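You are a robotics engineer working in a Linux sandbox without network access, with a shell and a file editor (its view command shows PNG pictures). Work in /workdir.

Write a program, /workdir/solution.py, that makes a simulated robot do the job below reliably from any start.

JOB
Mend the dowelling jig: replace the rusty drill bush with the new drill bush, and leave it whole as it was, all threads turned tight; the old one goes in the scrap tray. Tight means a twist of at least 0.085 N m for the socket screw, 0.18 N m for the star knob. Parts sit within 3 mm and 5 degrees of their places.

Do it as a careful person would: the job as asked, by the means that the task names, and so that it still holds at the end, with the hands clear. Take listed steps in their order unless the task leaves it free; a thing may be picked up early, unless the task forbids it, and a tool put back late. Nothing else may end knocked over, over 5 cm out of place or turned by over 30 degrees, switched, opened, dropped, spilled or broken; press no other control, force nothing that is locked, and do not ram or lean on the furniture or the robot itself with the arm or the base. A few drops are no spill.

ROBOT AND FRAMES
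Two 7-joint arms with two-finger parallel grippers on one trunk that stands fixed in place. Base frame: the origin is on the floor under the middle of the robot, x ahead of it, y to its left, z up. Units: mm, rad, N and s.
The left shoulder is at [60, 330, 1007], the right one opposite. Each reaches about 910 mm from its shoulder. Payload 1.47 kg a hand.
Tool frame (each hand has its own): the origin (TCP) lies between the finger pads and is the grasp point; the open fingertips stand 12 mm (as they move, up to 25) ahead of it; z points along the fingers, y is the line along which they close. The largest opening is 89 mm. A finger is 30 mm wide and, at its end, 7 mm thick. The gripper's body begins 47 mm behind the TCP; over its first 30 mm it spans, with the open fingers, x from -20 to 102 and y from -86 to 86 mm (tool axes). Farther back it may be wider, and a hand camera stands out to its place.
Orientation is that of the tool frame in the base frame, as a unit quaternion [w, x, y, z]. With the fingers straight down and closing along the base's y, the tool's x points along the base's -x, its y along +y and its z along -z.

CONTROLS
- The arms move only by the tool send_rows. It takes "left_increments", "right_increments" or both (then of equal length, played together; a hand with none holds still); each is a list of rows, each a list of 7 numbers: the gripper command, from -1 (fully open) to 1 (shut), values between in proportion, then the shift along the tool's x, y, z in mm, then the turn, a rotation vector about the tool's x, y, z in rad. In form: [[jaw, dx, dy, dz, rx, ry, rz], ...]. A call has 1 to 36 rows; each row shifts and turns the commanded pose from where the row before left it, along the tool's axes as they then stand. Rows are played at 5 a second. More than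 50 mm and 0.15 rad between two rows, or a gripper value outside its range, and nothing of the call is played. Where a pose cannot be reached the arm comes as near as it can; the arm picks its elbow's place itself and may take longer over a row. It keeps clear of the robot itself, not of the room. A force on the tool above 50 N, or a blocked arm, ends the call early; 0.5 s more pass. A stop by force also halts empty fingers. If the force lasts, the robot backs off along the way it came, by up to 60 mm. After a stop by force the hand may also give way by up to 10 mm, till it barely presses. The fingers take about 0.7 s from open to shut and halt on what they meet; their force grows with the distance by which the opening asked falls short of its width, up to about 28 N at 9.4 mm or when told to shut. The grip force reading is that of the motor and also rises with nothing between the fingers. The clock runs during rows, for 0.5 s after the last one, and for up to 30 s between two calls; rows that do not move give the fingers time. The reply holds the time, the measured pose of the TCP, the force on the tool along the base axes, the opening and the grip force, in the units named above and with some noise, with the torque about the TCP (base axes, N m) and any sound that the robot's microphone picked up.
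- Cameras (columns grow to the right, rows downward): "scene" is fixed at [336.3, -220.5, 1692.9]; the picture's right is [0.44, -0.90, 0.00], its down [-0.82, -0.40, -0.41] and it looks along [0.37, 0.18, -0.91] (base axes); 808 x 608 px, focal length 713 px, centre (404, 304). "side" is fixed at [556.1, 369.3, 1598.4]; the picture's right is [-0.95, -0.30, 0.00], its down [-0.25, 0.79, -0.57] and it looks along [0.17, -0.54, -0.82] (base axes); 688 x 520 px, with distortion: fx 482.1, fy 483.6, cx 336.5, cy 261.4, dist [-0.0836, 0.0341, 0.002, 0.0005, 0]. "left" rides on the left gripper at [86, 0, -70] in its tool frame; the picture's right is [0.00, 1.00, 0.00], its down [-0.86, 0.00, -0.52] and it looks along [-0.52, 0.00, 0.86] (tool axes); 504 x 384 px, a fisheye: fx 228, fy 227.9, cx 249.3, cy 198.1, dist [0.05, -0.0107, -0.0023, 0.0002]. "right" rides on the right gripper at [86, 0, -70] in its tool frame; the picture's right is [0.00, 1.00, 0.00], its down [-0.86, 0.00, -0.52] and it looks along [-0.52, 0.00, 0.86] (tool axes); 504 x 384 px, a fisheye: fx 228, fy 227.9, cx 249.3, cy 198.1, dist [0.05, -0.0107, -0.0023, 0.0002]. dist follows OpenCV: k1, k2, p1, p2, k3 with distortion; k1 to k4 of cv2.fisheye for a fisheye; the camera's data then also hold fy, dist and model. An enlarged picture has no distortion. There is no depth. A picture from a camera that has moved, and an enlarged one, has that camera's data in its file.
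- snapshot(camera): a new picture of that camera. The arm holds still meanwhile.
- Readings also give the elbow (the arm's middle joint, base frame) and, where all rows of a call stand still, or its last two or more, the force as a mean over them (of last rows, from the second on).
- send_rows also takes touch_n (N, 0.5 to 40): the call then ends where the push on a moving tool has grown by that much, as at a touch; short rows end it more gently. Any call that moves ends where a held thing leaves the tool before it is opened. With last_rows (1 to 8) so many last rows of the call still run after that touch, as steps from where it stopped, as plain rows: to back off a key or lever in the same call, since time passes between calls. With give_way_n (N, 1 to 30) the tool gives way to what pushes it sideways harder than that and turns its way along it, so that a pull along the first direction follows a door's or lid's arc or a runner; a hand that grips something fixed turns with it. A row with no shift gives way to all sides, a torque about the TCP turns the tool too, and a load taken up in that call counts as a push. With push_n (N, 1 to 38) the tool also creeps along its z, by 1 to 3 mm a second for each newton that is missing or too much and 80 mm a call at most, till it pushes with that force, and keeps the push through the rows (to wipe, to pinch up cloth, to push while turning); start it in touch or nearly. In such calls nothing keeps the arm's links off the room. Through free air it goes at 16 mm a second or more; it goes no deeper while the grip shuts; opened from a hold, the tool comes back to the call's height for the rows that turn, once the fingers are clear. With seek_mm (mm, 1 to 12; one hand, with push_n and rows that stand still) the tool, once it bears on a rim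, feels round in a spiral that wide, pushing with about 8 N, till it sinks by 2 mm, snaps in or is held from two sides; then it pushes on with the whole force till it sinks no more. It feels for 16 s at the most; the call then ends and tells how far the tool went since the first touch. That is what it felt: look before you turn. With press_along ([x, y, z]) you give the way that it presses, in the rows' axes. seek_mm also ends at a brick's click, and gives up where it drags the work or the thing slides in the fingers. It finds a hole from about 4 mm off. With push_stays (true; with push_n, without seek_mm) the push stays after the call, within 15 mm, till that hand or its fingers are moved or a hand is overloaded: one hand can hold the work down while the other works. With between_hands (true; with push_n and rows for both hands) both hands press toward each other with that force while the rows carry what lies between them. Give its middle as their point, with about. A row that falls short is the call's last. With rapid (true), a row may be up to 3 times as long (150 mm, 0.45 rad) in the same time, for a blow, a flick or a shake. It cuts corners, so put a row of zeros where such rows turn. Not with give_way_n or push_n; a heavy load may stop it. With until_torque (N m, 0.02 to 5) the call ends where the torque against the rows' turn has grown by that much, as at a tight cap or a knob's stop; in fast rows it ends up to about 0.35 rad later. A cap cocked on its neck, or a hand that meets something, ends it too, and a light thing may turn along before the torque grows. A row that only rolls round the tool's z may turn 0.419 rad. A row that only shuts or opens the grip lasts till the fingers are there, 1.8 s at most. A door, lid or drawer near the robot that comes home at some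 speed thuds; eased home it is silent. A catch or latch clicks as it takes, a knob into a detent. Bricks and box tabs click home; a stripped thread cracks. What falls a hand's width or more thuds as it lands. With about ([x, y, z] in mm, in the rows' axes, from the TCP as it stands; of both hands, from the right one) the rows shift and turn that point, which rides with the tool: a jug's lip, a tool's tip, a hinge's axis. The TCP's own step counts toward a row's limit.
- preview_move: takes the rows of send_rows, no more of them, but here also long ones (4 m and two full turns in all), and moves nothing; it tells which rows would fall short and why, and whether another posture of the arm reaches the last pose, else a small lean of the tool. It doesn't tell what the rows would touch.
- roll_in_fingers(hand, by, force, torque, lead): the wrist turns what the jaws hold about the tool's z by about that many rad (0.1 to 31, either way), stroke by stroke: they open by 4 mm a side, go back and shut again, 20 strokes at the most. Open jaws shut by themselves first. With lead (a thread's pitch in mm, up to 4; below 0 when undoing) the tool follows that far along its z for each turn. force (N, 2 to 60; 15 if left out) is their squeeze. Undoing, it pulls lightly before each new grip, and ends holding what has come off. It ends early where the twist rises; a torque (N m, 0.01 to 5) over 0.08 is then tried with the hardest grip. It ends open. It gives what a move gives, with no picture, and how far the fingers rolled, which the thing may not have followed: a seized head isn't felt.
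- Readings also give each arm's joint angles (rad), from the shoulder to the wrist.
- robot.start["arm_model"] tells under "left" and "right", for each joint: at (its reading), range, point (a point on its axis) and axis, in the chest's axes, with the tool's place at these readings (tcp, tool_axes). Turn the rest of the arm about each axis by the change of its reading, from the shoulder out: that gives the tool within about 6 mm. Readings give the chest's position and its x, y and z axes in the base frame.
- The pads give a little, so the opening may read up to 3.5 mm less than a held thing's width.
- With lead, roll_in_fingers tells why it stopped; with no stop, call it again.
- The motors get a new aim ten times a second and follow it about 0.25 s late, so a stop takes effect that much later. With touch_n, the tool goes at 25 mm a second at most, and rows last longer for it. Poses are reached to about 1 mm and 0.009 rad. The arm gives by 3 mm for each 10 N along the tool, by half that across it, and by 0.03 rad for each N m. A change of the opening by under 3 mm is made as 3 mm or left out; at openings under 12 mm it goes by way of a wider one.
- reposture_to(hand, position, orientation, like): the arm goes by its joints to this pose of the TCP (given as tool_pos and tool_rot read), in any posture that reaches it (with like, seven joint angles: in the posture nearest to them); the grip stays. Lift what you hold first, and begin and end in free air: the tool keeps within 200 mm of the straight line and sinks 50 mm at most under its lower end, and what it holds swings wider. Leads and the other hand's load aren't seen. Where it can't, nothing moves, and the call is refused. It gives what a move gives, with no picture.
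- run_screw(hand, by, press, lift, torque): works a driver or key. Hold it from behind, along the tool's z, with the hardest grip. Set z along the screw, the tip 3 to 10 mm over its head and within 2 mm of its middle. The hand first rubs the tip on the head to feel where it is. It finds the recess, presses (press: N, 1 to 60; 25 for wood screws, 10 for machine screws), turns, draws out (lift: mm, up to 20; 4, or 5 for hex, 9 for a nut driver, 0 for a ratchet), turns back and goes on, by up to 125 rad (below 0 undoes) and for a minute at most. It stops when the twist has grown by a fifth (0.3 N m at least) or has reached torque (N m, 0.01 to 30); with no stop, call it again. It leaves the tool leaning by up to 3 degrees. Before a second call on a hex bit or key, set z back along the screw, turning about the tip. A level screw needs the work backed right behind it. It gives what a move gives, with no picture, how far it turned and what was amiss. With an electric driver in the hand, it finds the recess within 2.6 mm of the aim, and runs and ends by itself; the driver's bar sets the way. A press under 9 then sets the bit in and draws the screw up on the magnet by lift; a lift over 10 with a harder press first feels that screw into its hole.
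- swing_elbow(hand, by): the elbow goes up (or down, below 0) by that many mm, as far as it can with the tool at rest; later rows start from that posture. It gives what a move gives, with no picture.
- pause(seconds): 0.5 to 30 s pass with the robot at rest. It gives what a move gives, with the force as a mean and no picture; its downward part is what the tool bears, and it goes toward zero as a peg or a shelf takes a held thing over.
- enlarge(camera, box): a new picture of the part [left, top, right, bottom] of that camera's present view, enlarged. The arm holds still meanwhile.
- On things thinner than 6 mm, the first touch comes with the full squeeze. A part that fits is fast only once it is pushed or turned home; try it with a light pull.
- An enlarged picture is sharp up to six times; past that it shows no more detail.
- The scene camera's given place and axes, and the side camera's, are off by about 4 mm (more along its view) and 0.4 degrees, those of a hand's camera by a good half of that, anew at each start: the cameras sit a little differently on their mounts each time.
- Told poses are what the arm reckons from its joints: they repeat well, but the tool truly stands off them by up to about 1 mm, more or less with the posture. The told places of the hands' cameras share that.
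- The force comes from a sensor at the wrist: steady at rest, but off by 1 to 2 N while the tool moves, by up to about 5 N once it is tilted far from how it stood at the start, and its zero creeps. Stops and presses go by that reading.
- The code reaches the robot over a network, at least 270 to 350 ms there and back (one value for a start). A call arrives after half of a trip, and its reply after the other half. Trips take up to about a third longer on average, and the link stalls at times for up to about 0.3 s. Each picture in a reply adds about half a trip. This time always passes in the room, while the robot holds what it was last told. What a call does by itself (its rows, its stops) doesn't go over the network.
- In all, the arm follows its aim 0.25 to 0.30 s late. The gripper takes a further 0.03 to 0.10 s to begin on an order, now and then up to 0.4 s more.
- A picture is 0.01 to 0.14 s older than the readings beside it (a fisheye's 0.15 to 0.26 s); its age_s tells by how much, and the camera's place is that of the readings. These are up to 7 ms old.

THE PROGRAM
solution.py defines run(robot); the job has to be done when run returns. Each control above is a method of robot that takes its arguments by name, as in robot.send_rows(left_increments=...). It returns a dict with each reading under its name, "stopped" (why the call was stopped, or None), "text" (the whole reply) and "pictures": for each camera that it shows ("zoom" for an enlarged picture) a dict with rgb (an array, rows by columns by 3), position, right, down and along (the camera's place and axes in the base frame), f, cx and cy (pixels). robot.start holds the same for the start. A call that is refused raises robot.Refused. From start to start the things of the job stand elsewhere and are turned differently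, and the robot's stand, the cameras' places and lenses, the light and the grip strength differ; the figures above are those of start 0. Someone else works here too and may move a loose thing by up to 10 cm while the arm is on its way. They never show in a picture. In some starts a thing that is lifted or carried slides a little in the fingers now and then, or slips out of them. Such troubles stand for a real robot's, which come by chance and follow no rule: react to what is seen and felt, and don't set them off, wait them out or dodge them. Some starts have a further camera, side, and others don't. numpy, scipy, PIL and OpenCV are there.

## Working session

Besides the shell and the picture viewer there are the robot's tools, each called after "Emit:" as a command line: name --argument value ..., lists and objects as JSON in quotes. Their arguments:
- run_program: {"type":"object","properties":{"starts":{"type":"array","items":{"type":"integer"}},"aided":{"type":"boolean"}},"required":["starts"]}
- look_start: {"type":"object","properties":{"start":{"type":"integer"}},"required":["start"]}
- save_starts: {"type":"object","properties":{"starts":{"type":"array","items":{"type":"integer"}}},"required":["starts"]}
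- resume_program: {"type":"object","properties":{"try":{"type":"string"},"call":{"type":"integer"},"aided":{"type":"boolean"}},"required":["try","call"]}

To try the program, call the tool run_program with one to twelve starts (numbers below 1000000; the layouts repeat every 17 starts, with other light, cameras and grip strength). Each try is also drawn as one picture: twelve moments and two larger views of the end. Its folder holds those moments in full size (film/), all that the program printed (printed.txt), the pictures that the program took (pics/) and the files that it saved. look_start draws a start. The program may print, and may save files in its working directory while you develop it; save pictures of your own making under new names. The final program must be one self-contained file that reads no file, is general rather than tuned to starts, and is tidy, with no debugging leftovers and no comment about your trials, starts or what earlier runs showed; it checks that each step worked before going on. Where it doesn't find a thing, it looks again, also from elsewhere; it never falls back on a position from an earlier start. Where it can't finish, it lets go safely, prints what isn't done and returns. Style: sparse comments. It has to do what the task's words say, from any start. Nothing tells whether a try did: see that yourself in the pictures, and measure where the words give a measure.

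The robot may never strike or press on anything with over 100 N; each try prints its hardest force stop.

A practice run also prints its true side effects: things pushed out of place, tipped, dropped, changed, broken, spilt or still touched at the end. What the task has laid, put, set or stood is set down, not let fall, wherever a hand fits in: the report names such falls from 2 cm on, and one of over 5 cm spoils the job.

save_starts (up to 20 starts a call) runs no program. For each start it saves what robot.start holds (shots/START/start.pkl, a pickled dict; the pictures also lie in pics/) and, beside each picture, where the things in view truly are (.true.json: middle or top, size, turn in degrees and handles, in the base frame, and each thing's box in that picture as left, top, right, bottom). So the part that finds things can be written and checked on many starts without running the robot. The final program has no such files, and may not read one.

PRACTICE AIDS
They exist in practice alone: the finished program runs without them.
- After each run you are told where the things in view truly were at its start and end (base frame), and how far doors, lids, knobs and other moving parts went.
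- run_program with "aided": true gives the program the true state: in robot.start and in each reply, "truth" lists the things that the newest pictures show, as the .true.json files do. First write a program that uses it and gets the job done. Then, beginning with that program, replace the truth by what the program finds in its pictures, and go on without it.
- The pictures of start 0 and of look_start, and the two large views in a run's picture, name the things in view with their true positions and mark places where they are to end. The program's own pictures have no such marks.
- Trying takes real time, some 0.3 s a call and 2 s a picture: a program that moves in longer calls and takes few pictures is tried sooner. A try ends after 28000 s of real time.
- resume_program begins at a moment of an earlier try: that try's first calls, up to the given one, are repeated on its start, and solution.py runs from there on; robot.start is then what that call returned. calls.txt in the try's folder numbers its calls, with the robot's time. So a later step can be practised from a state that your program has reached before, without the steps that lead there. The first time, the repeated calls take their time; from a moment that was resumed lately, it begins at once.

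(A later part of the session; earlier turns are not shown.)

```bash
cd /workdir && cat build.sh lg.sh ed.py; ls dev; cat dev/*.py; cat mock.py; ls runs | tail -20
```

```text
#!/bin/bash
# build.sh [dev [tweakfile]]
cd /workdir
cat src/[a-g]_*.py > solution.py
if [ "$1" = dev ]; then cat dev/hook.py >> solution.py; [ -n "$2" ] && cat "$2" >> solution.py; fi
python3 -m py_compile solution.py && wc -l solution.py
#!/bin/bash
# lg.sh run from to
awk -v a=$2 -v b=${3:-9999} '/^#/{n=substr($1,2)+0} n>=a&&n<=b' runs/$1/log.txt | sed -e 's/<work<run//; s/<work//; s/(right hand): the force on the tool changed.*/TOUCH/; s/(left hand): the force on the tool changed.*/TOUCH/; s/stopped in row/row/; s/_zoom<//; s/true yaw/ty/; s/  */ /g' | cut -c1-${W:-170}
A,B,C,D,E,F,G=['src/'+x for x in('a_geometry.py','b_vision.py','c_world.py','d_arm.py','e_bench.py','f_hands.py','g_job.py')]
def sub(f,a,b,n=1):
    s=open(f).read(); assert s.count(a)>=1,(f,a); assert n==0 or s.count(a)==1,('many',f,a); open(f,'w').write(s.replace(a,b))
def cut(f,a,b,new):
    s=open(f).read(); i=s.index(a); j=s.index(b,i) if b else len(s); open(f,'w').write(s[:i]+new+s[j:])
base0.py
base1.py
e1.py
e2.py
e3.py
e4.py
e5.py
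e6.py
e7.py
e8.py
hook.py
tw2.py
import numpy as np, cv2, pickle, time
from scipy.spatial.transform import Rotation as Rot
np.set_printoptions(precision=2,suppress=True,linewidth=160)
def down(yaw):
    return Rot.from_euler('z',yaw).as_matrix()@np.diag([-1.,1,-1])
def jaw(width): return float(np.clip(1-2*width/89.,-1,1))
class Arm:
    def __init__(s,R,name): s.R=R; s.n=name; s.jaw=-1.
    @property
    def pos(s): return np.array(s.R.last[s.n+'_tool_pos'])
    @property
    def rot(s):
        w,x,y,z=s.R.last[s.n+'_tool_rot']; return Rot.from_quat([x,y,z,w]).as_matrix()
    @property
    def yaw(s):
        r=s.rot; return np.arctan2(-r[1,0],-r[0,0])
    @property
    def width(s): return s.R.last[s.n+'_gripper_width']
    @property
    def force(s): return np.array(s.R.last.get(s.n+'_mean force',s.R.last[s.n+'_wrist_force']))
    def rows(s,rows,**k):
        return s.R.call('send_rows',**{s.n+'_increments':[[float(x) for x in r] for r in rows]},**k)
    def plan(s,pos,rot,step=40,turn=0.14,p0=None,r0=None):
        p0=s.pos if p0 is None else p0; r0=s.rot if r0 is None else r0
        rv=Rot.from_matrix(r0.T@rot).as_rotvec(); d=np.array(pos)-p0
        n=int(max(1,np.ceil(np.linalg.norm(d)/step),np.ceil(np.linalg.norm(rv)/turn)))
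        out=[];r=r0
        for i in range(n):
            out.append([s.jaw,*(r.T@d/n),*(rv/n)]); r=r@Rot.from_rotvec(rv/n).as_matrix()
        return out
    def go(s,pos,rot=None,step=40,still=0,**k):
        rot=s.rot if rot is None else rot
        rows=s.plan(pos,rot,step)+[[s.jaw,0,0,0,0,0,0]]*still
        for i in range(0,len(rows),36):
            r=s.rows(rows[i:i+36],**k)
            if r['stopped']: break
        return r
    def grip(s,w,n=1):
        s.jaw=jaw(w); return s.rows([[s.jaw,0,0,0,0,0,0]]*n)
    def rep(s,tag=''):
        L=s.R.last
        print(tag,'t',L['time_s'],s.n,s.pos,'yaw %.2f'%np.degrees(s.yaw),'z',s.rot[:2,2]*1000,'w',s.width,'g',L[s.n+'_grasp_force'],'F',s.force,'T',L[s.n+'_torque'],'q',L[s.n+'_joint angles'],'stop',L['stopped'],flush=True)
class Rob:
    def __init__(s,robot):
        s.r=robot; s.last=robot.start; s.left=Arm(s,'left'); s.right=Arm(s,'right'); s.shots=[]; s.ncall=0
    def call(s,name,**k):
        r=getattr(s.r,name)(**k); s.ncall+=1
        if 'left_tool_pos' in r: s.last=r
        s.reply=r
        return r
    def extra(s):
        for l in s.reply['text'].split('\n'):
            if not l.startswith(('left_','right_','chest','time_s')): print('    |',l)
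    def truth(s,name):
        return [t for t in s.reply.get('truth',[]) if t['name']==name]
    def ptruth(s,*names):
        for t in s.reply.get('truth',[]):
            if not names or any(n in t['name'] for n in names): print('    T',t['name'],t.get('centre'),t.get('yaw'),t.get('tilt'),t.get('foot_top_z'))
    def zoom(s,cam,box,tag=''):
        r=s.call('enlarge',camera=cam,box=[int(b) for b in box]); p=dict(r['pictures']['zoom']); p['cam']=cam; p['tag']=tag;p['box']=box
        p['read']={k:v for k,v in s.last.items() if k not in('pictures','text','arm_model')}; s.shots.append(p); return p
    def snap(s,cam,tag=''):
        r=s.call('snapshot',camera=cam); p=dict(r['pictures'][cam]); p['cam']=cam; p['tag']=tag
        p['read']={k:v for k,v in s.last.items() if k not in('pictures','text','arm_model')}; s.shots.append(p); return p
    def save(s): pickle.dump(s.shots,open('shots.pkl','wb'))
def tip(w): return float(np.interp(w,[0,10,14,20,30,40,52,70,89],[24.5,24.9,25,25,24.7,24,22.4,18.5,12]))
def rollrows(j,ang,dz=0,maxr=0.41):
    n=int(np.ceil(abs(ang)/maxr)); return [[j,0,0,dz/n,0,0,ang/n]]*n
def q7(a): return a.R.last[a.n+'_joint angles'][6]*(1 if a.n=='right' else -1)
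def project(p,X):
    X=np.atleast_2d(X)-p['position']; c=np.stack([X@p['right'],X@p['down'],X@p['along']],-1)
    if p.get('model')=='fisheye':
        r=np.hypot(c[:,0],c[:,1])+1e-9; t=np.arctan2(r,c[:,2]); k=p['dist']
        s=t*(1+k[0]*t**2+k[1]*t**4+k[2]*t**6+k[3]*t**8)/r
        return np.stack([p['cx']+p['f']*s*c[:,0],p['cy']+p['fy']*s*c[:,1]],-1)
    return np.stack([p['cx']+p['f']*c[:,0]/c[:,2],p['cy']+p['f']*c[:,1]/c[:,2]],-1)
def handcam(a):
    p=dict(f=228.,fy=227.9,cx=249.3,cy=198.1,dist=[0.05,-0.0107,-0.0023,0.0002],model='fisheye'); r=a.rot
    p['position']=a.pos+r@[86,0,-70]; p['right']=r@[0,1,0]; p['down']=r@[-.8562,0,-.5167]; p['along']=r@[-.5167,0,.8562]
    return p
def boxof(p,X,rad):
    X=np.array(X,float); uv=project(p,X)[0]; h=p['f']*rad/np.linalg.norm(X-p['position'])
    return [uv[0]-h,uv[1]-h,uv[0]+h,uv[1]+h]
LOG=open('log.txt','w')
_print=print
def print(*a,**k):
    k.pop('flush',None); _print(*a,file=LOG,flush=True,**k)
UV={'dowelling jig body':[(0,0)],'keeper plate':[(0,0)],'stop bar':[(0,17)],'socket screw':[(-57,-10),(57,-10)],'drill bush':[(-32,-10),(32,-10)],'rusty drill bush':[(0,-10)]}
def jigtruth(R):
    b=R.truth('dowelling jig body')[0]; y=np.radians(b['yaw']); c=np.array(b['centre'][:2]); A=[];B=[]
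    for t in R.reply['truth']:
        for uv in UV.get(t['name'],[]):
            p=c+np.array([[np.cos(y),-np.sin(y)],[np.sin(y),np.cos(y)]])@uv
            if np.linalg.norm(p-t['centre'][:2])<2: A.append(uv);B.append(t['centre'][:2])
    A=np.array(A,float);B=np.array(B); a=A-A.mean(0); b=B-B.mean(0)
    if len(A)>2: y=np.arctan2((a[:,0]*b[:,1]-a[:,1]*b[:,0]).sum(),(a*b).sum())
    M=np.array([[np.cos(y),-np.sin(y)],[np.sin(y),np.cos(y)]]); c=B.mean(0)-M@A.mean(0)
    return (lambda u,v,z: np.array([*(c+M@[u,v]),z])),y
def near_yaw(a,y,per,q=0):
    want=a.yaw+(q7(a)-q); return y+per*round((want-y)/per)
def goy(a,pos,yaw,**k):
    d=yaw-a.yaw
    if abs(d)>1.5: a.rows(rollrows(a.jaw,-d))
    return a.go(pos,down(yaw),**k)
def wrap(x): return (x+np.pi)%(2*np.pi)-np.pi
def head(h,pitch=0): return down(h+np.pi)@Rot.from_euler('y',pitch).as_matrix()
class Arm2(Arm):
    def sync(s): s.p=s.pos; s.r=s.rot
    def az(s,p=None):
        p=s.p if p is None else p
        return np.arctan2(p[1]-(330 if s.n=='left' else -330),p[0]-60)
    @property
    def h(s):
        g=s.az()-q7(s); return g+wrap(np.arctan2(s.r[1,0],s.r[0,0])-g)
    def rows(s,rows,**k):
        r=Arm.rows(s,rows,**k)
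        for w in rows: s.p=s.p+s.r@np.array(w[1:4],float); s.r=s.r@Rot.from_rotvec(w[4:7]).as_matrix()
        if r['stopped'] or 'push_n' in k or np.linalg.norm(s.p-s.pos)>6: s.sync()
        return r
    def to(s,p,h=None,step=40,still=0,**k):
        h0=s.h; h=h0 if h is None else h; p=np.array(p,float)
        n=int(max(1,np.ceil(np.linalg.norm(p-s.p)/step),np.ceil(abs(h-h0)/0.135)))
        rows=[];pp,rr=s.p,s.r
        for i in range(1,n+1):
            q=s.p+(p-s.p)*i/n; r=head(h0+(h-h0)*i/n)
            rows.append([s.jaw,*(rr.T@(q-pp)),*Rot.from_matrix(rr.T@r).as_rotvec()]); pp,rr=q,r
        rows+=[[s.jaw,0,0,0,0,0,0]]*still
        for i in range(0,len(rows),36):
            r=s.rows(rows[i:i+36],**k)
            if r['stopped']: break
        return r
    def settle(s,p,tol=0.35):
        for i in range(3):
            e=np.array(p)-s.pos
            if np.hypot(*e[:2])<tol and abs(e[2])<0.5: break
            s.to(s.p+0.8*e)
        print('   settle',i,np.array(p)-s.pos)
    def pick(s,y,per=np.pi,p=None):
        return y+per*round((s.az(p)-y)/per)
    def rep(s,tag=''):
        L=s.R.last
        print(tag,'#%d'%s.R.ncall,L['time_s'],s.pos,'e',s.pos-s.p,'h %.1f'%np.degrees(s.h),'w',s.width,'F',s.force,'Tz',L[s.n+'_torque'][2],'q7 %.2f'%q7(s),L['stopped'] or '')
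        for l in L['text'].split('\n'):
            if 'sound' in l or 'hear' in l: print('   !!',l)
def setup(robot):
    R=Rob(robot); R.reply=robot.start; R.left=Arm2(R,'left'); R.right=Arm2(R,'right'); R.left.sync(); R.right.sync(); return R
def stroke(a,ang,wopen,p0,back=True):
    rows=[]
    if back:
        a.jaw=jaw(wopen); rows=[[a.jaw,0,0,0,0,0,0]]+rollrows(a.jaw,-ang,a.p[2]-p0[2])
    rows+=[[1,0,0,0,0,0,0]]+rollrows(1,ang,ang/2/np.pi); a.jaw=1
    return a.rows(rows)
def short(R,*names):
    print('      T',[(t['name'][:9],t['centre'],t['yaw'],t['tilt']) for t in R.reply['truth'] if 'centre' in t and any(n in t['name'] for n in names)])
def look(R,a,X,rad,tag):
    p=R.zoom(a.n,boxof(handcam(a),X,rad),tag); p['truth']=R.reply['truth']
def run(robot):
    R=Rob(robot); a=R.right
    a.go([700,-230,900],down(0)); a.rep('go'); R.extra()
    a.go([700,-230,900],down(0)); a.rep('go')
    a.go([740,-230,800],down(0),still=2); a.rep('go')
    for w in (89,70,52,40,30,20,14,10,0):
        a.grip(w,3); a.rep('grip %d'%w)
        a.go([740,-230,781],down(0))
        a.go([740,-230,755],down(0),step=1,touch_n=2); a.rep('touch'); R.extra()
        R.call('pause',seconds=0.6); a.rep('pause')
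        a.go([740,-230,790],down(0)); a.rep('up')
        if w in (89,52,20,0): R.snap('right')
    a.grip(89)
    a.go([740,-230,900],down(0))
    for z in (900,860):
        a.go([637,-106,z],down(np.radians(-43)),still=1); a.rep('over'); R.extra()
        R.snap('right')
        R.zoom('right',[125,100,375,290])
    a.go([637,-106,860],down(np.radians(-43-90)),still=1); a.rep('over'); R.extra()
    R.snap('right')
    R.zoom('right',[125,100,375,290])
    R.save()
def run(robot):
    R=Rob(robot); a=R.right
    yaw=np.radians(-43)
    a.jaw=jaw(45)
    a.go([649,-93.2,880],down(yaw),still=1); a.rep('over'); R.extra()
    a.go([649,-93.2,841],down(yaw),step=10,still=1); a.rep('at'); R.extra()
    R.snap('right')
    for i in range(3):
        R.call('roll_in_fingers',hand='right',by=-20,force=30,lead=-1,torque=0.6); a.rep('roll'); R.extra(); R.ptruth('knob','body')
        R.snap('right'); R.ptruth('knob','body')
        if 'come off' in R.last['text'] or R.last['right_grasp_force']>8: break
    R.save()
def run(robot):
    R=Rob(robot); a=R.right
    yaw=np.radians(-43)
    a.jaw=jaw(22)
    P=np.array([672.2,-152.2,0])
    a.go(P+[0,0,850],down(yaw),still=1); a.rep('over'); R.extra()
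    a.go(P+[0,0,818.8],down(yaw),step=10,still=1); a.rep('at')
    a.go(P+[0,0,818.8],down(yaw),step=10,still=1); a.rep('at')
    R.zoom('right',[200,170,300,270])
    a.grip(0,1); a.rep('grip')
    R.zoom('right',[200,170,300,270])
    def sc():
        t=[t for t in R.truth('socket screw') if t['centre'][1]<-120]
        print('      ',[(x['centre'],x['yaw']) for x in t],[(x['centre'],x['yaw']) for x in R.truth('dowelling jig body')])
    for d in [0.02]*5+[-0.02]*14+[-0.1]*3+[-0.4]*2+[0.4]*2+[0.1]*3+[0.02]*14:
        a.rows([[1,0,0,0,0,0,d]]); L=R.last
        print('%.2f'%d,L['time_s'],'yaw %.1f'%np.degrees(a.yaw),L['right_torque'],a.force,a.width,L['right_grasp_force'],end=''); sc()
    R.zoom('right',[200,170,300,270])
    R.save()
def run(robot):
    R=Rob(robot); a=R.right
    yaw=np.radians(-43); P=np.array([649,-93.2,0.])
    a.jaw=jaw(40)
    a.go(P+[0,0,880],down(yaw),still=1); a.rep('over'); R.extra()
    k=int((2.7-q7(a))/(np.pi/3))
    a.rows(rollrows(a.jaw,k*np.pi/3)); y0=yaw-k*np.pi/3; a.rep('wound'); R.extra()
    z=841
    a.go(P+[0,0,z],down(y0),step=10,still=1); a.rep('at'); R.extra()
    a.grip(0); a.rep('grip')
    for d in [-0.03]*8:
        a.rows([[1,0,0,0,0,0,d]]); L=R.last
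        print('%.2f'%d,L['time_s'],'yaw %.1f'%np.degrees(a.yaw),L['right_torque'],a.force,a.width,L['right_grasp_force'],[(t['yaw']) for t in R.truth('star knob')+R.truth('dowelling jig body')])
    a.go(P+[0,0,z],down(y0))
    try:
        a.rows([[1,0,0,-0.05,0,0,-0.4],[1,0,0,0.05,0,0,0.4]]); print('dz ok')
    except robot.Refused as e: print('refused',e)
    S=4*np.pi/3
    for i in range(10):
        a.rows(rollrows(1,-S)); a.rep('turned'); R.ptruth('knob','body')
        z+=S/2/np.pi
        if i>=7:
            a.go(a.pos+[0,0,3],step=1,still=2); a.rep('pull'); R.ptruth('knob','body')
            if a.force[2]>-2.5: break
            a.go(a.pos-[0,0,3],step=1,still=1)
        a.jaw=jaw(39)
        a.rows([[a.jaw,0,0,0,0,0,0]]+rollrows(a.jaw,S))
        a.go(P+[0,0,z],down(y0)); a.grip(0); a.rep('regrip')
    R.zoom('right',[190,160,310,280])
    a.go(a.pos+[0,0,25],step=10); R.zoom('right',[190,160,310,280])
    R.save()
def run(robot):
    R=Rob(robot); R.reply=robot.start; a=R.left; b=R.right
    sc=robot.start['pictures']['scene']
    def nb():
        J=np.array(R.truth('dowelling jig body')[0]['centre'])
        return max(R.truth('drill bush'),key=lambda t:np.linalg.norm(np.array(t['centre'])-J))
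    def rep(tag):
        t=nb(); j=R.truth('dowelling jig body')[0]
        print(tag,R.last['time_s'],'tcp',a.pos,'w',a.width,R.last['left_grasp_force'],'bush',t['centre'],t['tilt'],'rel',np.array(t['centre'])-a.pos,'jig',j['centre'],j['yaw'],R.last['stopped'])
        if 'sound' in R.last['text']: R.extra()
    rep('start'); t=nb(); j=R.truth('dowelling jig body')[0]; J=np.array(j['centre']); jy=np.radians(j['yaw'])
    p=R.zoom('scene',boxof(sc,t['centre'],60),'bush'); p['truth']=R.reply['truth']
    P=np.array(t['centre']); y0=np.radians(20)
    a.jaw=jaw(40)
    a.go(P+[0,0,110],down(y0)); rep('over')
    t=nb(); P=np.array(t['centre'])
    p=R.zoom('left',boxof(handcam(a),P,50),'bush'); p['truth']=R.reply['truth']
    if t['tilt']<5:
        a.go(P+[0,0,70],down(y0)); rep('near'); t=nb(); P=np.array(t['centre'])
        a.go(P+[0,0,70],down(y0)); 
        a.go(P+[0,0,31],down(y0),step=15); a.grip(0); rep('grip')
        R.zoom('left',[205,175,295,265],'held')
        a.go(P+[0,0,70],down(y0),step=15); rep('lift')
        Q=P+[-30,-90,110]
        for k in range(2):
            a.go(Q,down(y0)); rep('carried')
            a.go(P+[0,0,70],down(y0)); rep('back')
        R.zoom('left',[205,175,295,265],'held2')
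        a.go(P+[0,0,31.5],down(y0),step=15); rep('down'); a.grip(40); a.go(P+[0,0,110],down(y0)); rep('left')
    a.go([480,250,1000],down(0))
    for dy,z in ((0,880),(np.pi/2,880),(np.pi,880)):
        y=jy+np.pi/2-dy+ (0 if jy<-np.pi/2 else 0)
        b.go([J[0],J[1],z+20],down(y),still=1) if dy==0 else (b.rows(rollrows(b.jaw,np.pi/2)+[[b.jaw,0,0,0,0,0,0]]))
        b.rep('jig'); J2=np.array(R.truth('dowelling jig body')[0]['centre'])
< truncated lines 301-309 >
...grip')
    a.go(J(0,17,860),down(Y),step=5,still=2); a.rep('lift'); R.ptruth('bar','body')
    R.zoom('right',[140,60,360,280],'barheld')
    a.go([600,-230,860]); a.go([600,-230,786],step=20); a.go([600,-230,778],step=2,touch_n=2); a.rep('bar down'); a.grip(30); a.go([600,-230,870]); R.ptruth('bar','body')
    J,y=jigtruth(R); a.jaw=jaw(17)
    Y=near_yaw(a,y,np.pi,1.0)
    goy(a,J(57,-10,850),Y); R.zoom('right',boxof(handcam(a),J(0,0,793),85),'nobar')
    a.go(J(57,-10,818.8),down(Y),step=10,still=1); a.rep('at')
    a.go(J(57,-10,818.8),down(Y),step=10,still=1); a.rep('at')
    R.zoom('right',[200,170,300,270])
    print('CALL',R.ncall)
    a.grip(0,1); a.rep('grip')
    R.zoom('right',[200,170,300,270])
    def sc():
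        t=[t for t in R.truth('socket screw') if t['centre'][1]<-120]
        print('      ',[(x['centre'],x['yaw']) for x in t],[(x['centre'],x['yaw']) for x in R.truth('dowelling jig body')])
    for d in [-0.02]*8+[-0.1]*2+[-0.4]*2+[0.4]*2+[0.1]*3+[0.05]*16+[-0.05]*6:
        a.rows([[1,0,0,0,0,0,d]]); L=R.last
        print('%.2f'%d,L['time_s'],'yaw %.1f'%np.degrees(a.yaw),L['right_torque'],a.force,a.width,L['right_grasp_force'],end=''); sc()
        if 'sound' in L['text']: R.extra()
    R.zoom('right',[200,170,300,270])
    R.save()
def run(robot):
    R=setup(robot); a=R.right; a.jaw=1
    a.to([700,-230,860]); a.to([700,-230,785],step=20); a.to([700,-230,775],step=2,touch_n=2); a.grip(42); a.to([700,-230,870]); look(R,a,[700,-230,760],30,'knob')
    J,y=jigtruth(R); H=a.pick(y); a.jaw=jaw(28)
    a.to(J(0,17,870),H); R.snap('right')
    a.to(J(0,17,825.5),step=15); a.grip(0)
    a.to(J(0,17,860),step=8)
    a.to([600,-230,860]); a.to([600,-230,786],step=20); a.to([600,-230,778],step=2,touch_n=2); a.rep('bar down'); a.grip(30); a.to([600,-230,870]); look(R,a,[600,-230,760],65,'bar')
    S=5*np.pi/3
    for u in (57,-57):
        J,y=jigtruth(R); a.jaw=jaw(17)
        a.to(J(u,-10,850)); a.rows(rollrows(a.jaw,2.65-q7(a)))
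        P=J(u,-10,818.8); a.to(P,step=10); a.settle(P); a.rep('at screw')
        for i in range(11):
            stroke(a,-S,17,a.p if i==0 else P+[0,0,i*5/6],i>0); a.rep('out%d'%i); short(R,'screw','body')
            if i>=5:
                f0=a.force[2]; p=a.p.copy(); a.to(p+[0,0,2],step=1,still=2); a.rep('  pull')
                if a.force[2]>-2: 
                    a.to(p+[0,0,4],step=1,still=2); a.rep('  pull2'); short(R,'screw'); a.to(p+[0,0,.5],step=2); break
                a.to(p,step=2)
        a.grip(17); short(R,'screw'); a.to(J(u,-10,865)); look(R,a,J(u,-10,800),25,'screw up'); short(R,'screw')
    J,y=jigtruth(R); a.jaw=jaw(66)
    a.to(J(0,0,870),H); look(R,a,J(0,0,790),85,'screws up')
    P=J(0,0,783+22.4-1); a.to(P,step=20); a.settle(P); a.grip(0); a.rep('plate')
    a.to(P+[0,0,12],step=2,still=2); a.rep('lift'); short(R,'screw','plate','body','bush')
    a.to(P+[0,0,50],step=4,still=2); a.rep('lift'); short(R,'screw','plate','body','bush')
    R.zoom('right',[130,40,370,280],'plate held')
    Q=np.array([640,30,P[2]-34]); a.to(Q+[0,0,84]); a.to(Q+[0,0,14],step=15); short(R,'screw','plate')
    a.to(Q-[0,0,3],step=2,touch_n=4); a.rep('plate down'); short(R,'screw','plate'); a.grip(66); short(R,'screw','plate')
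    a.to(Q+[0,0,90]); look(R,a,[640,30,760],85,'plate on mat')
    a.jaw=jaw(24); a.to(J(0,-10,870)); look(R,a,J(0,0,785),85,'open jig')
    print('CALL',R.ncall)
    R.save()
def run(robot):
    R=setup(robot); a=R.right
    K=R.truth('tee handle hex key')[0]; J,y=jigtruth(R)
    kc=np.array([*K['centre'][:2],862.])
    az=a.az(kc)
    r=R.call('reposture_to',hand='right',position=[kc[0]-40,kc[1],990],orientation=[0,np.cos((az)/2),np.sin((az)/2),0],like=[az,0.5,0,1.4,0,1.2,0]); a.sync(); a.rep('repost'); print(R.last['right_joint angles'])
    look(R,a,kc-[0,0,40],90,'key0')
    a.jaw=jaw(50); H=-np.pi/2
    a.to(kc+[0,0,75],H); look(R,a,kc-[0,0,20],70,'key1'); print(R.truth('tee handle hex key'))
    K=R.truth('tee handle hex key')[0]
    a.to(kc,step=15); a.grip(0); a.rep('grip'); R.zoom('right',[130,60,370,300],'keygrip')
    a.to(kc+[0,0,60],step=8); a.rep('lift'); R.zoom('right',[130,60,370,300],'keyheld'); R.zoom('right',[220,100,280,160],'keytip'); print(R.truth('tee handle hex key'))
    S=J(-57,-10,799+109+7)
    a.to(S+[0,0,25]); a.to(S+[0,0,25],a.az()); a.to(S,step=8); a.rep('over'); R.zoom('right',[200,80,300,180],'over')
    R.zoom('scene',boxof(robot.start['pictures']['scene'],J(-57,-10,815),50),'sceneover')
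    short(R,'screw','hex')
    for by,tq in ((-13,None),(20,0.14)):
        k={} if tq is None else {'torque':tq}
        r=R.call('run_screw',hand='right',by=by,press=8,lift=5,**k); a.sync(); a.rep('run'); R.extra(); print(R.last['right_tool_rot'],{k:v for k,v in r.items() if not k.startswith(('left','right','chest')) and k not in('text','truth','pictures')}); short(R,'screw','hex','body')
        a.to(S+[0,0,5],step=4); a.rep('up'); R.zoom('right',[200,80,300,180],'after'); short(R,'screw','hex','body')
    R.save()


# ---- development hook
import builtins, pickle, sys, time, traceback
np.set_printoptions(precision=2, suppress=True, linewidth=200)
_LOG = open('log.txt', 'w'); _SH = []; _S = {'n': 0, 'job': None, 'truth': [], 't0': time.process_time()}
def log(*a): builtins.print(*a, file=_LOG, flush=True)
def print(*a):
    log('>>>', *a)
    if a[0].startswith((' ', 'Not', 'The jig')): builtins.print(f"#{_S['n']}", *a)
def _who(k=2, n=4):
    f = sys._getframe(k); out = []
    while f and len(out) < n:
        if f.f_code.co_name not in ('send', 'follow', 'call', '_call', 'attempt', '<lambda>', 'w', 'enlarge', 'picture', 'zoom', '<genexpr>'): out.append(f.f_code.co_name)
        f = f.f_back
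    return '<'.join(out)
_call0 = Link.call
def _call(self, control, **a):
    _S['n'] += 1
    r = _call0(self, control, **a)
    if 'truth' in r and r.get('pictures'): _S['truth'] = r['truth']
    n = 'left' if 'left_increments' in a or a.get('hand') == 'left' or a.get('camera') == 'left' else 'right'
    if control == 'enlarge':
        log(f"#{_S['n']} enlarge {a['camera']} {a['box']} {_who()}"); return r
    J = _S['job']; arm = getattr(J, n); T = arm.pose
    rows = a.get(n + '_increments', [])
    opt = {k: v for k, v in a.items() if k in ('touch_n', 'push_n', 'until_torque', 'seek_mm')}
    log(f"#{_S['n']} {r['time_s']:.0f}s {n[0]} {_who()} x{len(rows)} {opt or ''} p{T[:3,3].round(1)} tilt{np.degrees(np.arccos(min(1,-T[2,2]))):.1f} r {arm.roll(T):.2f} w{arm.width} F{arm.force.round(1)} Tz{arm.torque} {(r['stopped'] or '')[:95]}")
    for l in r['text'].split('\n'):
        if 'sound' in l or 'hear' in l: log('   !!', l)
    return r
Link.call = _call
_NAMES = {'jig': 'dowelling jig body', 'hex key': 'tee handle hex key', 'new bush': 'drill bush', 'rusty bush': 'rusty drill bush'}
def _true(part, T):
    pts = carry(T, part.shape.skin); L = part.shape.skin; c = carry(T, (L.min(0) + L.max(0)) / 2)
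    c_ = [t for t in _S['truth'] if _NAMES.get(part.name, part.name) in t['name']]
    if not c_: return f'c{c.round(1)} yaw {np.degrees(yaw_of(T)):.1f} tilt {np.degrees(tilt_of(T)):.1f}'
    t = min(c_, key=lambda t: norm(np.subtract(t.get('centre', t.get('top')), c)))
    return f"c{c.round(1)} yaw {np.degrees(yaw_of(T)):.1f} tilt {np.degrees(tilt_of(T)):.1f} | err {(c - t.get('centre', t.get('top'))).round(1)} true yaw {t.get('yaw')} tilt {t.get('tilt')}"
_zoom0 = Bench.zoom
def _zoom(self, camera, points, *subjects):
    v = _zoom0(self, camera, points, *subjects); _S['view'] = v
    _SH.append(dict(n=_S['n'], tag=_who(2, 2), png=cv2.imencode('.jpg', v.rgb[..., ::-1], [1, 96])[1], f=v.f, centre=v.centre, pose=v.pose, cover=v.cover.solids, marks=[], truth=_S['truth'], tool=self.right.pose, items=[]))
    return v
Bench.zoom = _zoom
def _mark(job, part, T, fig=True):
    shape = job.figure(part) if fig else part.shape
    _SH[-1]['marks'].append(_S['view'].samples(shape, T)[1]); _SH[-1]['items'].append((part.name, T, shape.edges, shape.skin, shape.solids))
    return _S['view'].score(shape, T)
_match0 = Bench.match
def _match(self, view, part, T, *a, **k):
    r, F = _match0(self, view, part, T, *a, **k); _mark(self, part, F)
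    log(f'     match[{len(_SH)-1}] {part.name} {r:.2f} moved {apart(T, F):.1f}', _true(part, F)); return r, F
Bench.match = _match
_scan0 = Bench.scan
def _scan(self, view, part, *a):
    t = time.process_time(); R = _scan0(self, view, part, *a)
    for r, F in R[:3]: log(f'     scan[{len(_SH)-1}] {part.name} {r:.2f}', _true(part, F), f'{time.process_time()-t:.1f}s')
    if R: _mark(self, part, R[0][1])
    return R
Bench.scan = _scan
_refine0 = Handler.refine
def _refine(self, arm, part, *a):
    T = part.pose; r = _refine0(self, arm, part, *a)
    log(f'     refine[{len(_SH)-1}] {part.name} {r} {_mark(self, part, part.pose, False):.2f} moved {(part.pose-T)[:3,3].round(2)}', _true(part, part.pose)); return r
Handler.refine = _refine
_inspect0 = Handler.inspect
def _inspect(self, arm):
    part = arm.held; O = part.offset
    try: _inspect0(self, arm)
    finally: log(f'     inspect[{len(_SH)-1}] {part.name} {_mark(self, part, part.pose):.2f} off {part.offset[:3,3].round(2)} moved {(part.offset-O)[:3,3].round(2)} turn {np.degrees(rotvec(part.offset @ inv(O))).round(1)}', _true(part, part.pose))
Handler.inspect = _inspect
_plan0 = Handler.plan
def _plan(self, part, *a, **k):
    t = time.process_time(); p = _plan0(self, part, *a, **k)
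    if p:
        T = part.pose @ p.grasp; G = p.goal @ p.grasp
        log(f'     plan {part.name} {p.arm.name} w{p.grip.width} at {T[:3,3].round(0)} slope {np.degrees(np.arccos(min(1,-T[2,2]))):.0f} roll {p.arm.roll(T):.2f} -> {G[:3,3].round(0)} slope {np.degrees(np.arccos(min(1,-G[2,2]))):.0f} roll {p.arm.roll(G):.2f} {time.process_time()-t:.1f}s')
    else: log(f'     plan {part.name} NONE {time.process_time()-t:.1f}s')
    return p
Handler.plan = _plan
_sight0 = Job.sight
def _sight(self, arm, part):
    _sight0(self, arm, part); log('     mend', arm.name, arm.mend[:3, 3], np.degrees(rotvec(arm.mend)), _true(part, part.pose))
Job.sight = _sight
def run(robot):
    J = _S['job'] = Job(robot)
    try:
        if 'TWEAK' in globals(): TWEAK(J)
        J.work()
    except Exception:
        log(traceback.format_exc()); builtins.print(traceback.format_exc()[-600:])
    finally:
        log('sag', J.right.sag, 'cpu', time.process_time() - _S['t0'])
        pickle.dump(_SH, open('shots.pkl', 'wb'))
def TWEAK(J):
    a = J.attempt
    J.attempt = lambda step, tries: a(step, min(tries, 2))
import sys,os,json,pickle,copy
N=int(sys.argv[1]); src=open('/workdir/solution.py').read()
os.makedirs(f'/tmp/mock{N}',exist_ok=True); os.chdir(f'/tmp/mock{N}')
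main,hook=src.split('# ---- development hook')
exec(compile(main,'solution.py','exec'))
TR=[]
for c in('scene','side','left','right'):
    try: TR+=json.load(open(f'/workdir/shots/{N}/pics/000_{c}.true.json'))['things']
    except Exception: pass
g=lambda n:[t for t in TR if t['name']==n]
b=g('dowelling jig body')[0]; nb=[t for t in g('drill bush') if t['foot_top_z'][0]<755][0]; tray=g('scrap tray')[0]
def callers():
    f=sys._getframe(1); o=[]
    while f: o.append(f.f_code.co_name); f=f.f_back
    return o
class Mock:
    class Refused(Exception): pass
    def __init__(s):
        s.start=pickle.load(open(f'/workdir/shots/{N}/start.pkl','rb')); s.r={k:copy.deepcopy(v) for k,v in s.start.items() if k not in('pictures','truth')}
        s.T={}; s.shut=0; s.count=0; s.tq=0
        for n in('left','right'):
            T=frame(s.r[n+'_tool_pos']); T[:3,:3]=Rotation.from_quat(np.roll(s.r[n+'_tool_rot'],-1)).as_matrix(); s.T[n]=T
    def reply(s,n,stopped=None,dt=1):
        T=s.T[n]; arm=getattr(_S['job'],n); s.r['time_s']+=dt
        s.r[n+'_tool_pos']=T[:3,3].round(1).tolist(); s.r[n+'_tool_rot']=np.roll(Rotation.from_matrix(T[:3,:3]).as_quat(),1).tolist()
        q=list(s.r[n+'_joint angles']); q[6]=arm.side*arm.roll(T); s.r[n+'_joint angles']=q
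        s.r[n+'_torque']=[0,0,s.tq]
        return dict(s.r,stopped=stopped,text='',pictures={})
    def reposture_to(s,hand,position,orientation,like):
        T=frame(position); T[:3,:3]=Rotation.from_quat(np.roll(orientation,-1)).as_matrix(); s.T[hand]=T; return s.reply(hand,dt=4)
    def send_rows(s,**k):
        n='left' if 'left_increments' in k else 'right'; rows=np.array(k[n+'_increments']); who=callers(); stopped=None; arm=getattr(_S['job'],n)
        assert 1<=len(rows)<=36
        for r in rows:
            assert norm(r[1:4])<=50 and (norm(r[4:])<=0.15 or (norm(r[4:6])<1e-9 and abs(r[6])<=0.419)),r
            s.T[n]=s.T[n]@twist(r[1:4],r[4:],np.zeros(3))
            assert arm.spare(s.T[n])>-3,(who,arm.spare(s.T[n]))
            assert abs(arm.roll(s.T[n]))<3.0,(who,arm.roll(s.T[n]))
        s.r[n+'_gripper_width']=s.shut if rows[-1][0]>0.999 else round((1-rows[-1][0])*44.5,1)
        s.r[n+'_wrist_force']=[0,0,0]
        if 'touch_n' in k:
            up=7 if 'level' in who or 'put' in who else 3 if 'insert' in who else 1.5 if 'engage' in who else 0
            if up and 'draw_out' not in who and 'approach' not in who: s.T[n]=raised(s.T[n],up); stopped='touch'
        if 'run_down' in who and 'until_torque' in k:
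            s.count+=1
            if s.count%7==0: stopped='torque'
        if 'is_free' in who and 'fit_knob' in who: s.r[n+'_wrist_force']=[0,0,-5]
        s.tq=s.tq+0.05 if 'tighten' in who else 0
        return s.reply(n,stopped,len(rows)*.2+.85)
    def enlarge(s,camera,box):
        p=dict(s.start['pictures'][camera]); p['rgb']=np.zeros((50,50,3),np.uint8); s.r['time_s']+=.6
        return dict(s.r,stopped=None,text='',pictures={'zoom':p})
M=Mock()
_sh=Arm.shut
def shut(self,part,grip): M.shut=grip.width; _sh(self,part,grip)
Arm.shut=shut
View.score=lambda *a:0.9
View.sweep=lambda self,shape,poses,*a:[(1,frame((tray['top'][0]-85,tray['top'][1]+250,MAT)) if 'locate_board' in callers() else poses[0])]
def cs(self,shape,T,test): return float(norm(carry(inv(_S['job'].body.pose),T[:3,3])[:1])<5)
View.colour_share=cs
def fit(views,shape,T,*a,**k): return T
def calibrate(views,tools,shape,poses): return poses[0],np.eye(4)
def match(self,view,part,T,*a,**k):
    if part is self.new and part.lost: return 0.9,scan(self,view,part)[0][1]
    return 0.9,T
Bench.match=match
def scan(self,view,part,*a):
    if part is self.body: return [(0.9,frame((*b['centre'][:2],MAT),np.radians(b['yaw'])))]
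    if part is self.new: return [(0.9,part.resting(part.rests[1 if nb['tilt'] else 0],np.array(nb['centre'][:2]),np.radians(float(sys.argv[2]) if len(sys.argv)>2 else nb['yaw']),max(740,nb['foot_top_z'][0])))]
Bench.scan=scan
exec(compile(hook,'hook','exec'))
run(M); builtins.print(N,'sim time',M.r['time_s'],'calls',_S['n'],'dragged',_S['job'].dragged)
007_start9
008_start0
009_start0
010_start0
011_start0
011_start15
011_start9
013_start0
013_start13
013_start2
013_start8
014_start0
014_start13
014_start2
014_start8
015_start0
016_start0
016_start13
016_start2
016_start8
```

```bash
cd /workdir && W=200 ./lg.sh 016_start8 88 125 | grep -v "match\[" | head -60; ls runs/016_start8 runs/016_start8/film; sed -n 1,60p runs/016_start8/printed.txt | cut -c1-300
```

```text
#88 285s r stroke<undo<remove_knob x14 p[633.9 -23.7 842.7] tilt0.3 r -2.80 w27.5 F[-1.7 -0.4 -0.3] Tz0.04 
#89 287s r is_free<undo<remove_knob x4 p[633.6 -24.1 843.2] tilt0.1 r -2.80 w27.5 F[-0.2 0.6 -6.2] Tz0.03 
#90 288s r is_free<undo<remove_knob x1 p[634.8 -23.7 843. ] tilt0.2 r -2.80 w27.5 F[ 0.7 -0.1 -2.6] Tz0.03 
#91 292s r regrip<undo<remove_knob x17 p[633.6 -23.3 842.3] tilt0.5 r 2.44 w39.1 F[ 0.1 0.1 -0.1] Tz0.01 
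#92 294s r shut<regrip<undo<remove_knob x1 p[635.1 -24.2 843. ] tilt0.4 r 2.44 w27.5 F[2.2 0. 0. ] Tz0.01 
#93 297s r stroke<undo<remove_knob x14 p[631.9 -21.6 843.4] tilt0.6 r -2.80 w27.5 F[-2.8 1.2 0.5] Tz0.0 
#94 299s r is_free<undo<remove_knob x4 p[631.8 -21.6 843.4] tilt0.6 r -2.80 w27.5 F[-0.6 3. -4.3] Tz0.0 
#95 300s r is_free<undo<remove_knob x1 p[631.9 -21.7 843.4] tilt0.6 r -2.80 w27.5 F[-2.2 1.6 -0.3] Tz0.02 
#96 305s r regrip<undo<remove_knob x17 p[634. -23.6 842. ] tilt0.4 r 2.43 w39.1 F[ 0. 0.1 -0.1] Tz0.02 
#97 306s r shut<regrip<undo<remove_knob x1 p[633.1 -22.5 842.3] tilt0.4 r 2.43 w27.5 F[-1.8 0.1 0.8] Tz0.03 
#98 310s r stroke<undo<remove_knob x14 p[632.5 -22.5 843.1] tilt0.7 r -2.81 w27.5 F[-1.8 2.7 -0.5] Tz0.02 
#99 311s r is_free<undo<remove_knob x4 p[634.3 -23.2 846.3] tilt0.5 r -2.80 w27.5 F[-0. 0.2 -0.4] Tz0.01 
#100 312s r is_free<undo<remove_knob x1 p[634.1 -23.1 843.9] tilt0.5 r -2.80 w27.5 F[ 0. 0.4 -0.4] Tz0.01 
#101 313s r move<remove_knob x1 p[633.9 -23.2 851.7] tilt0.5 r -2.80 w27.5 F[ 0.1 0. -0.7] Tz0.01 
#102 318s r travel<go<put<set_aside x17 p[582.9 67.5 815.9] tilt3.2 r -1.03 w27.5 F[-14.5 -14.6 42.9] Tz-0.52 
>>> the right arm did not get there (None)
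#103 320s r travel<go<put<set_aside x4 p[589.2 72.5 830.4] tilt4.0 r -1.03 w27.5 F[0.8 0.7 5.5] Tz0.02 row 2 (right hand): the force on the tool passed its limit at 61 N (the readings are
>>> the right arm did not get there (row 2 (right hand): the force on the tool passed its limit at 61 N (the readings are from after the stop); the commanded pose is now the measured one)
#104 322s r travel<go<put<set_aside x4 p[572.9 62.2 774.3] tilt0.8 r -1.04 w27.5 F[-2.6 -1.7 7.9] Tz0.0 
>>> the right arm did not get there (None)
 plan star knob right w28 at [573. 62. 780.] slope 1 roll 0.01 -> [578. 67. 782.] slope 0 roll 0.27 0.1s
#105 326s r travel<go<approach<take x12 p[573.2 62.4 863.7] tilt1.3 r 0.00 w27.5 F[ 0. 0.4 -0.7] Tz0.03 
#106 enlarge right [208, 207, 302, 302] measure<see<approach
 plan star knob right w28 at [573. 60. 870.] slope 2 roll -0.00 -> [578. 67. 782.] slope 0 roll 0.26 0.1s
#107 329s r travel<go<approach<take x2 p[572.3 59.7 914. ] tilt1.7 r 0.00 w27.5 F[ 0.1 0.1 -0.2] Tz0.02 
#108 enlarge right [212, 211, 305, 304] measure<see<approach
 plan star knob right w28 at [572. 57. 920.] slope 2 roll -0.00 -> [578. 67. 782.] slope 0 roll 0.26 0.0s
#109 331s r travel<go<approach<take x2 p[571.9 56.8 964.8] tilt2.5 r 0.00 w27.5 F[-0.2 0. -0.7] Tz0.03 
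#110 enlarge right [212, 211, 305, 304] measure<see<approach
#111 334s r move<approach<take<fetch x2 p[571.9 54.3 988.8] tilt2.6 r -0.02 w39.1 F[ 0.2 -0.2 -0.3] Tz0.01 
 !! heard: thud
#112 336s r feel<approach<take<fetch x5 {'touch_n': 4.0} p[571.5 53.7 971.6] tilt3.0 r -0.01 w39.1 F[ 0.1 -0.1 -0.1] Tz0.02 
#113 337s r shut<take<fetch<remove_knob x1 p[571.4 53.8 971.6] tilt3.0 r -0.01 w0.0 F[ 0. 0.1 -0. ] Tz0.03 
>>> the star knob left the fingers
>>> Not done: take the knob off, take the stop bar off, undo the screws, take the keeper plate off, tell the rusty bush, scrap the rusty bush, fit the new bush, fit the keeper plate, run the screws do
#114 342s r travel<park<leave x22 p[ 578.1 -540.3 981.9] tilt0.6 r 0.01 w0.0 F[-0.3 -0.1 -0.5] Tz0.02 
sag 0.10000000000002274 cpu 82.540695443
runs/016_start8:
calls.txt
film
film.png
log.txt
pics
printed.txt
shots.pkl
solution.py

runs/016_start8/film:
00_0s.png
01_38s.png
02_50s.png
03_71s.png
04_115s.png
05_141s.png
06_160s.png
07_192s.png
08_216s.png
09_260s.png
10_292s.png
11_343s.png
#37   the jig does not slide freely
#102   the right arm did not get there (None)
#103   the right arm did not get there (stopped in row 2 (right hand): the force on the tool passed its limit at 61 N (the readings are from after the stop); the commanded pose is now the measured one)
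#104   the right arm did not get there (None)
#113   the star knob left the fingers
#113 Not done: take the knob off, take the stop bar off, undo the screws, take the keeper plate off, tell the rusty bush, scrap the rusty bush, fit the new bush, fit the keeper plate, run the screws down, tighten the screws, put the key back, fit the stop bar, fit and tighten the knob, slide the jig
```

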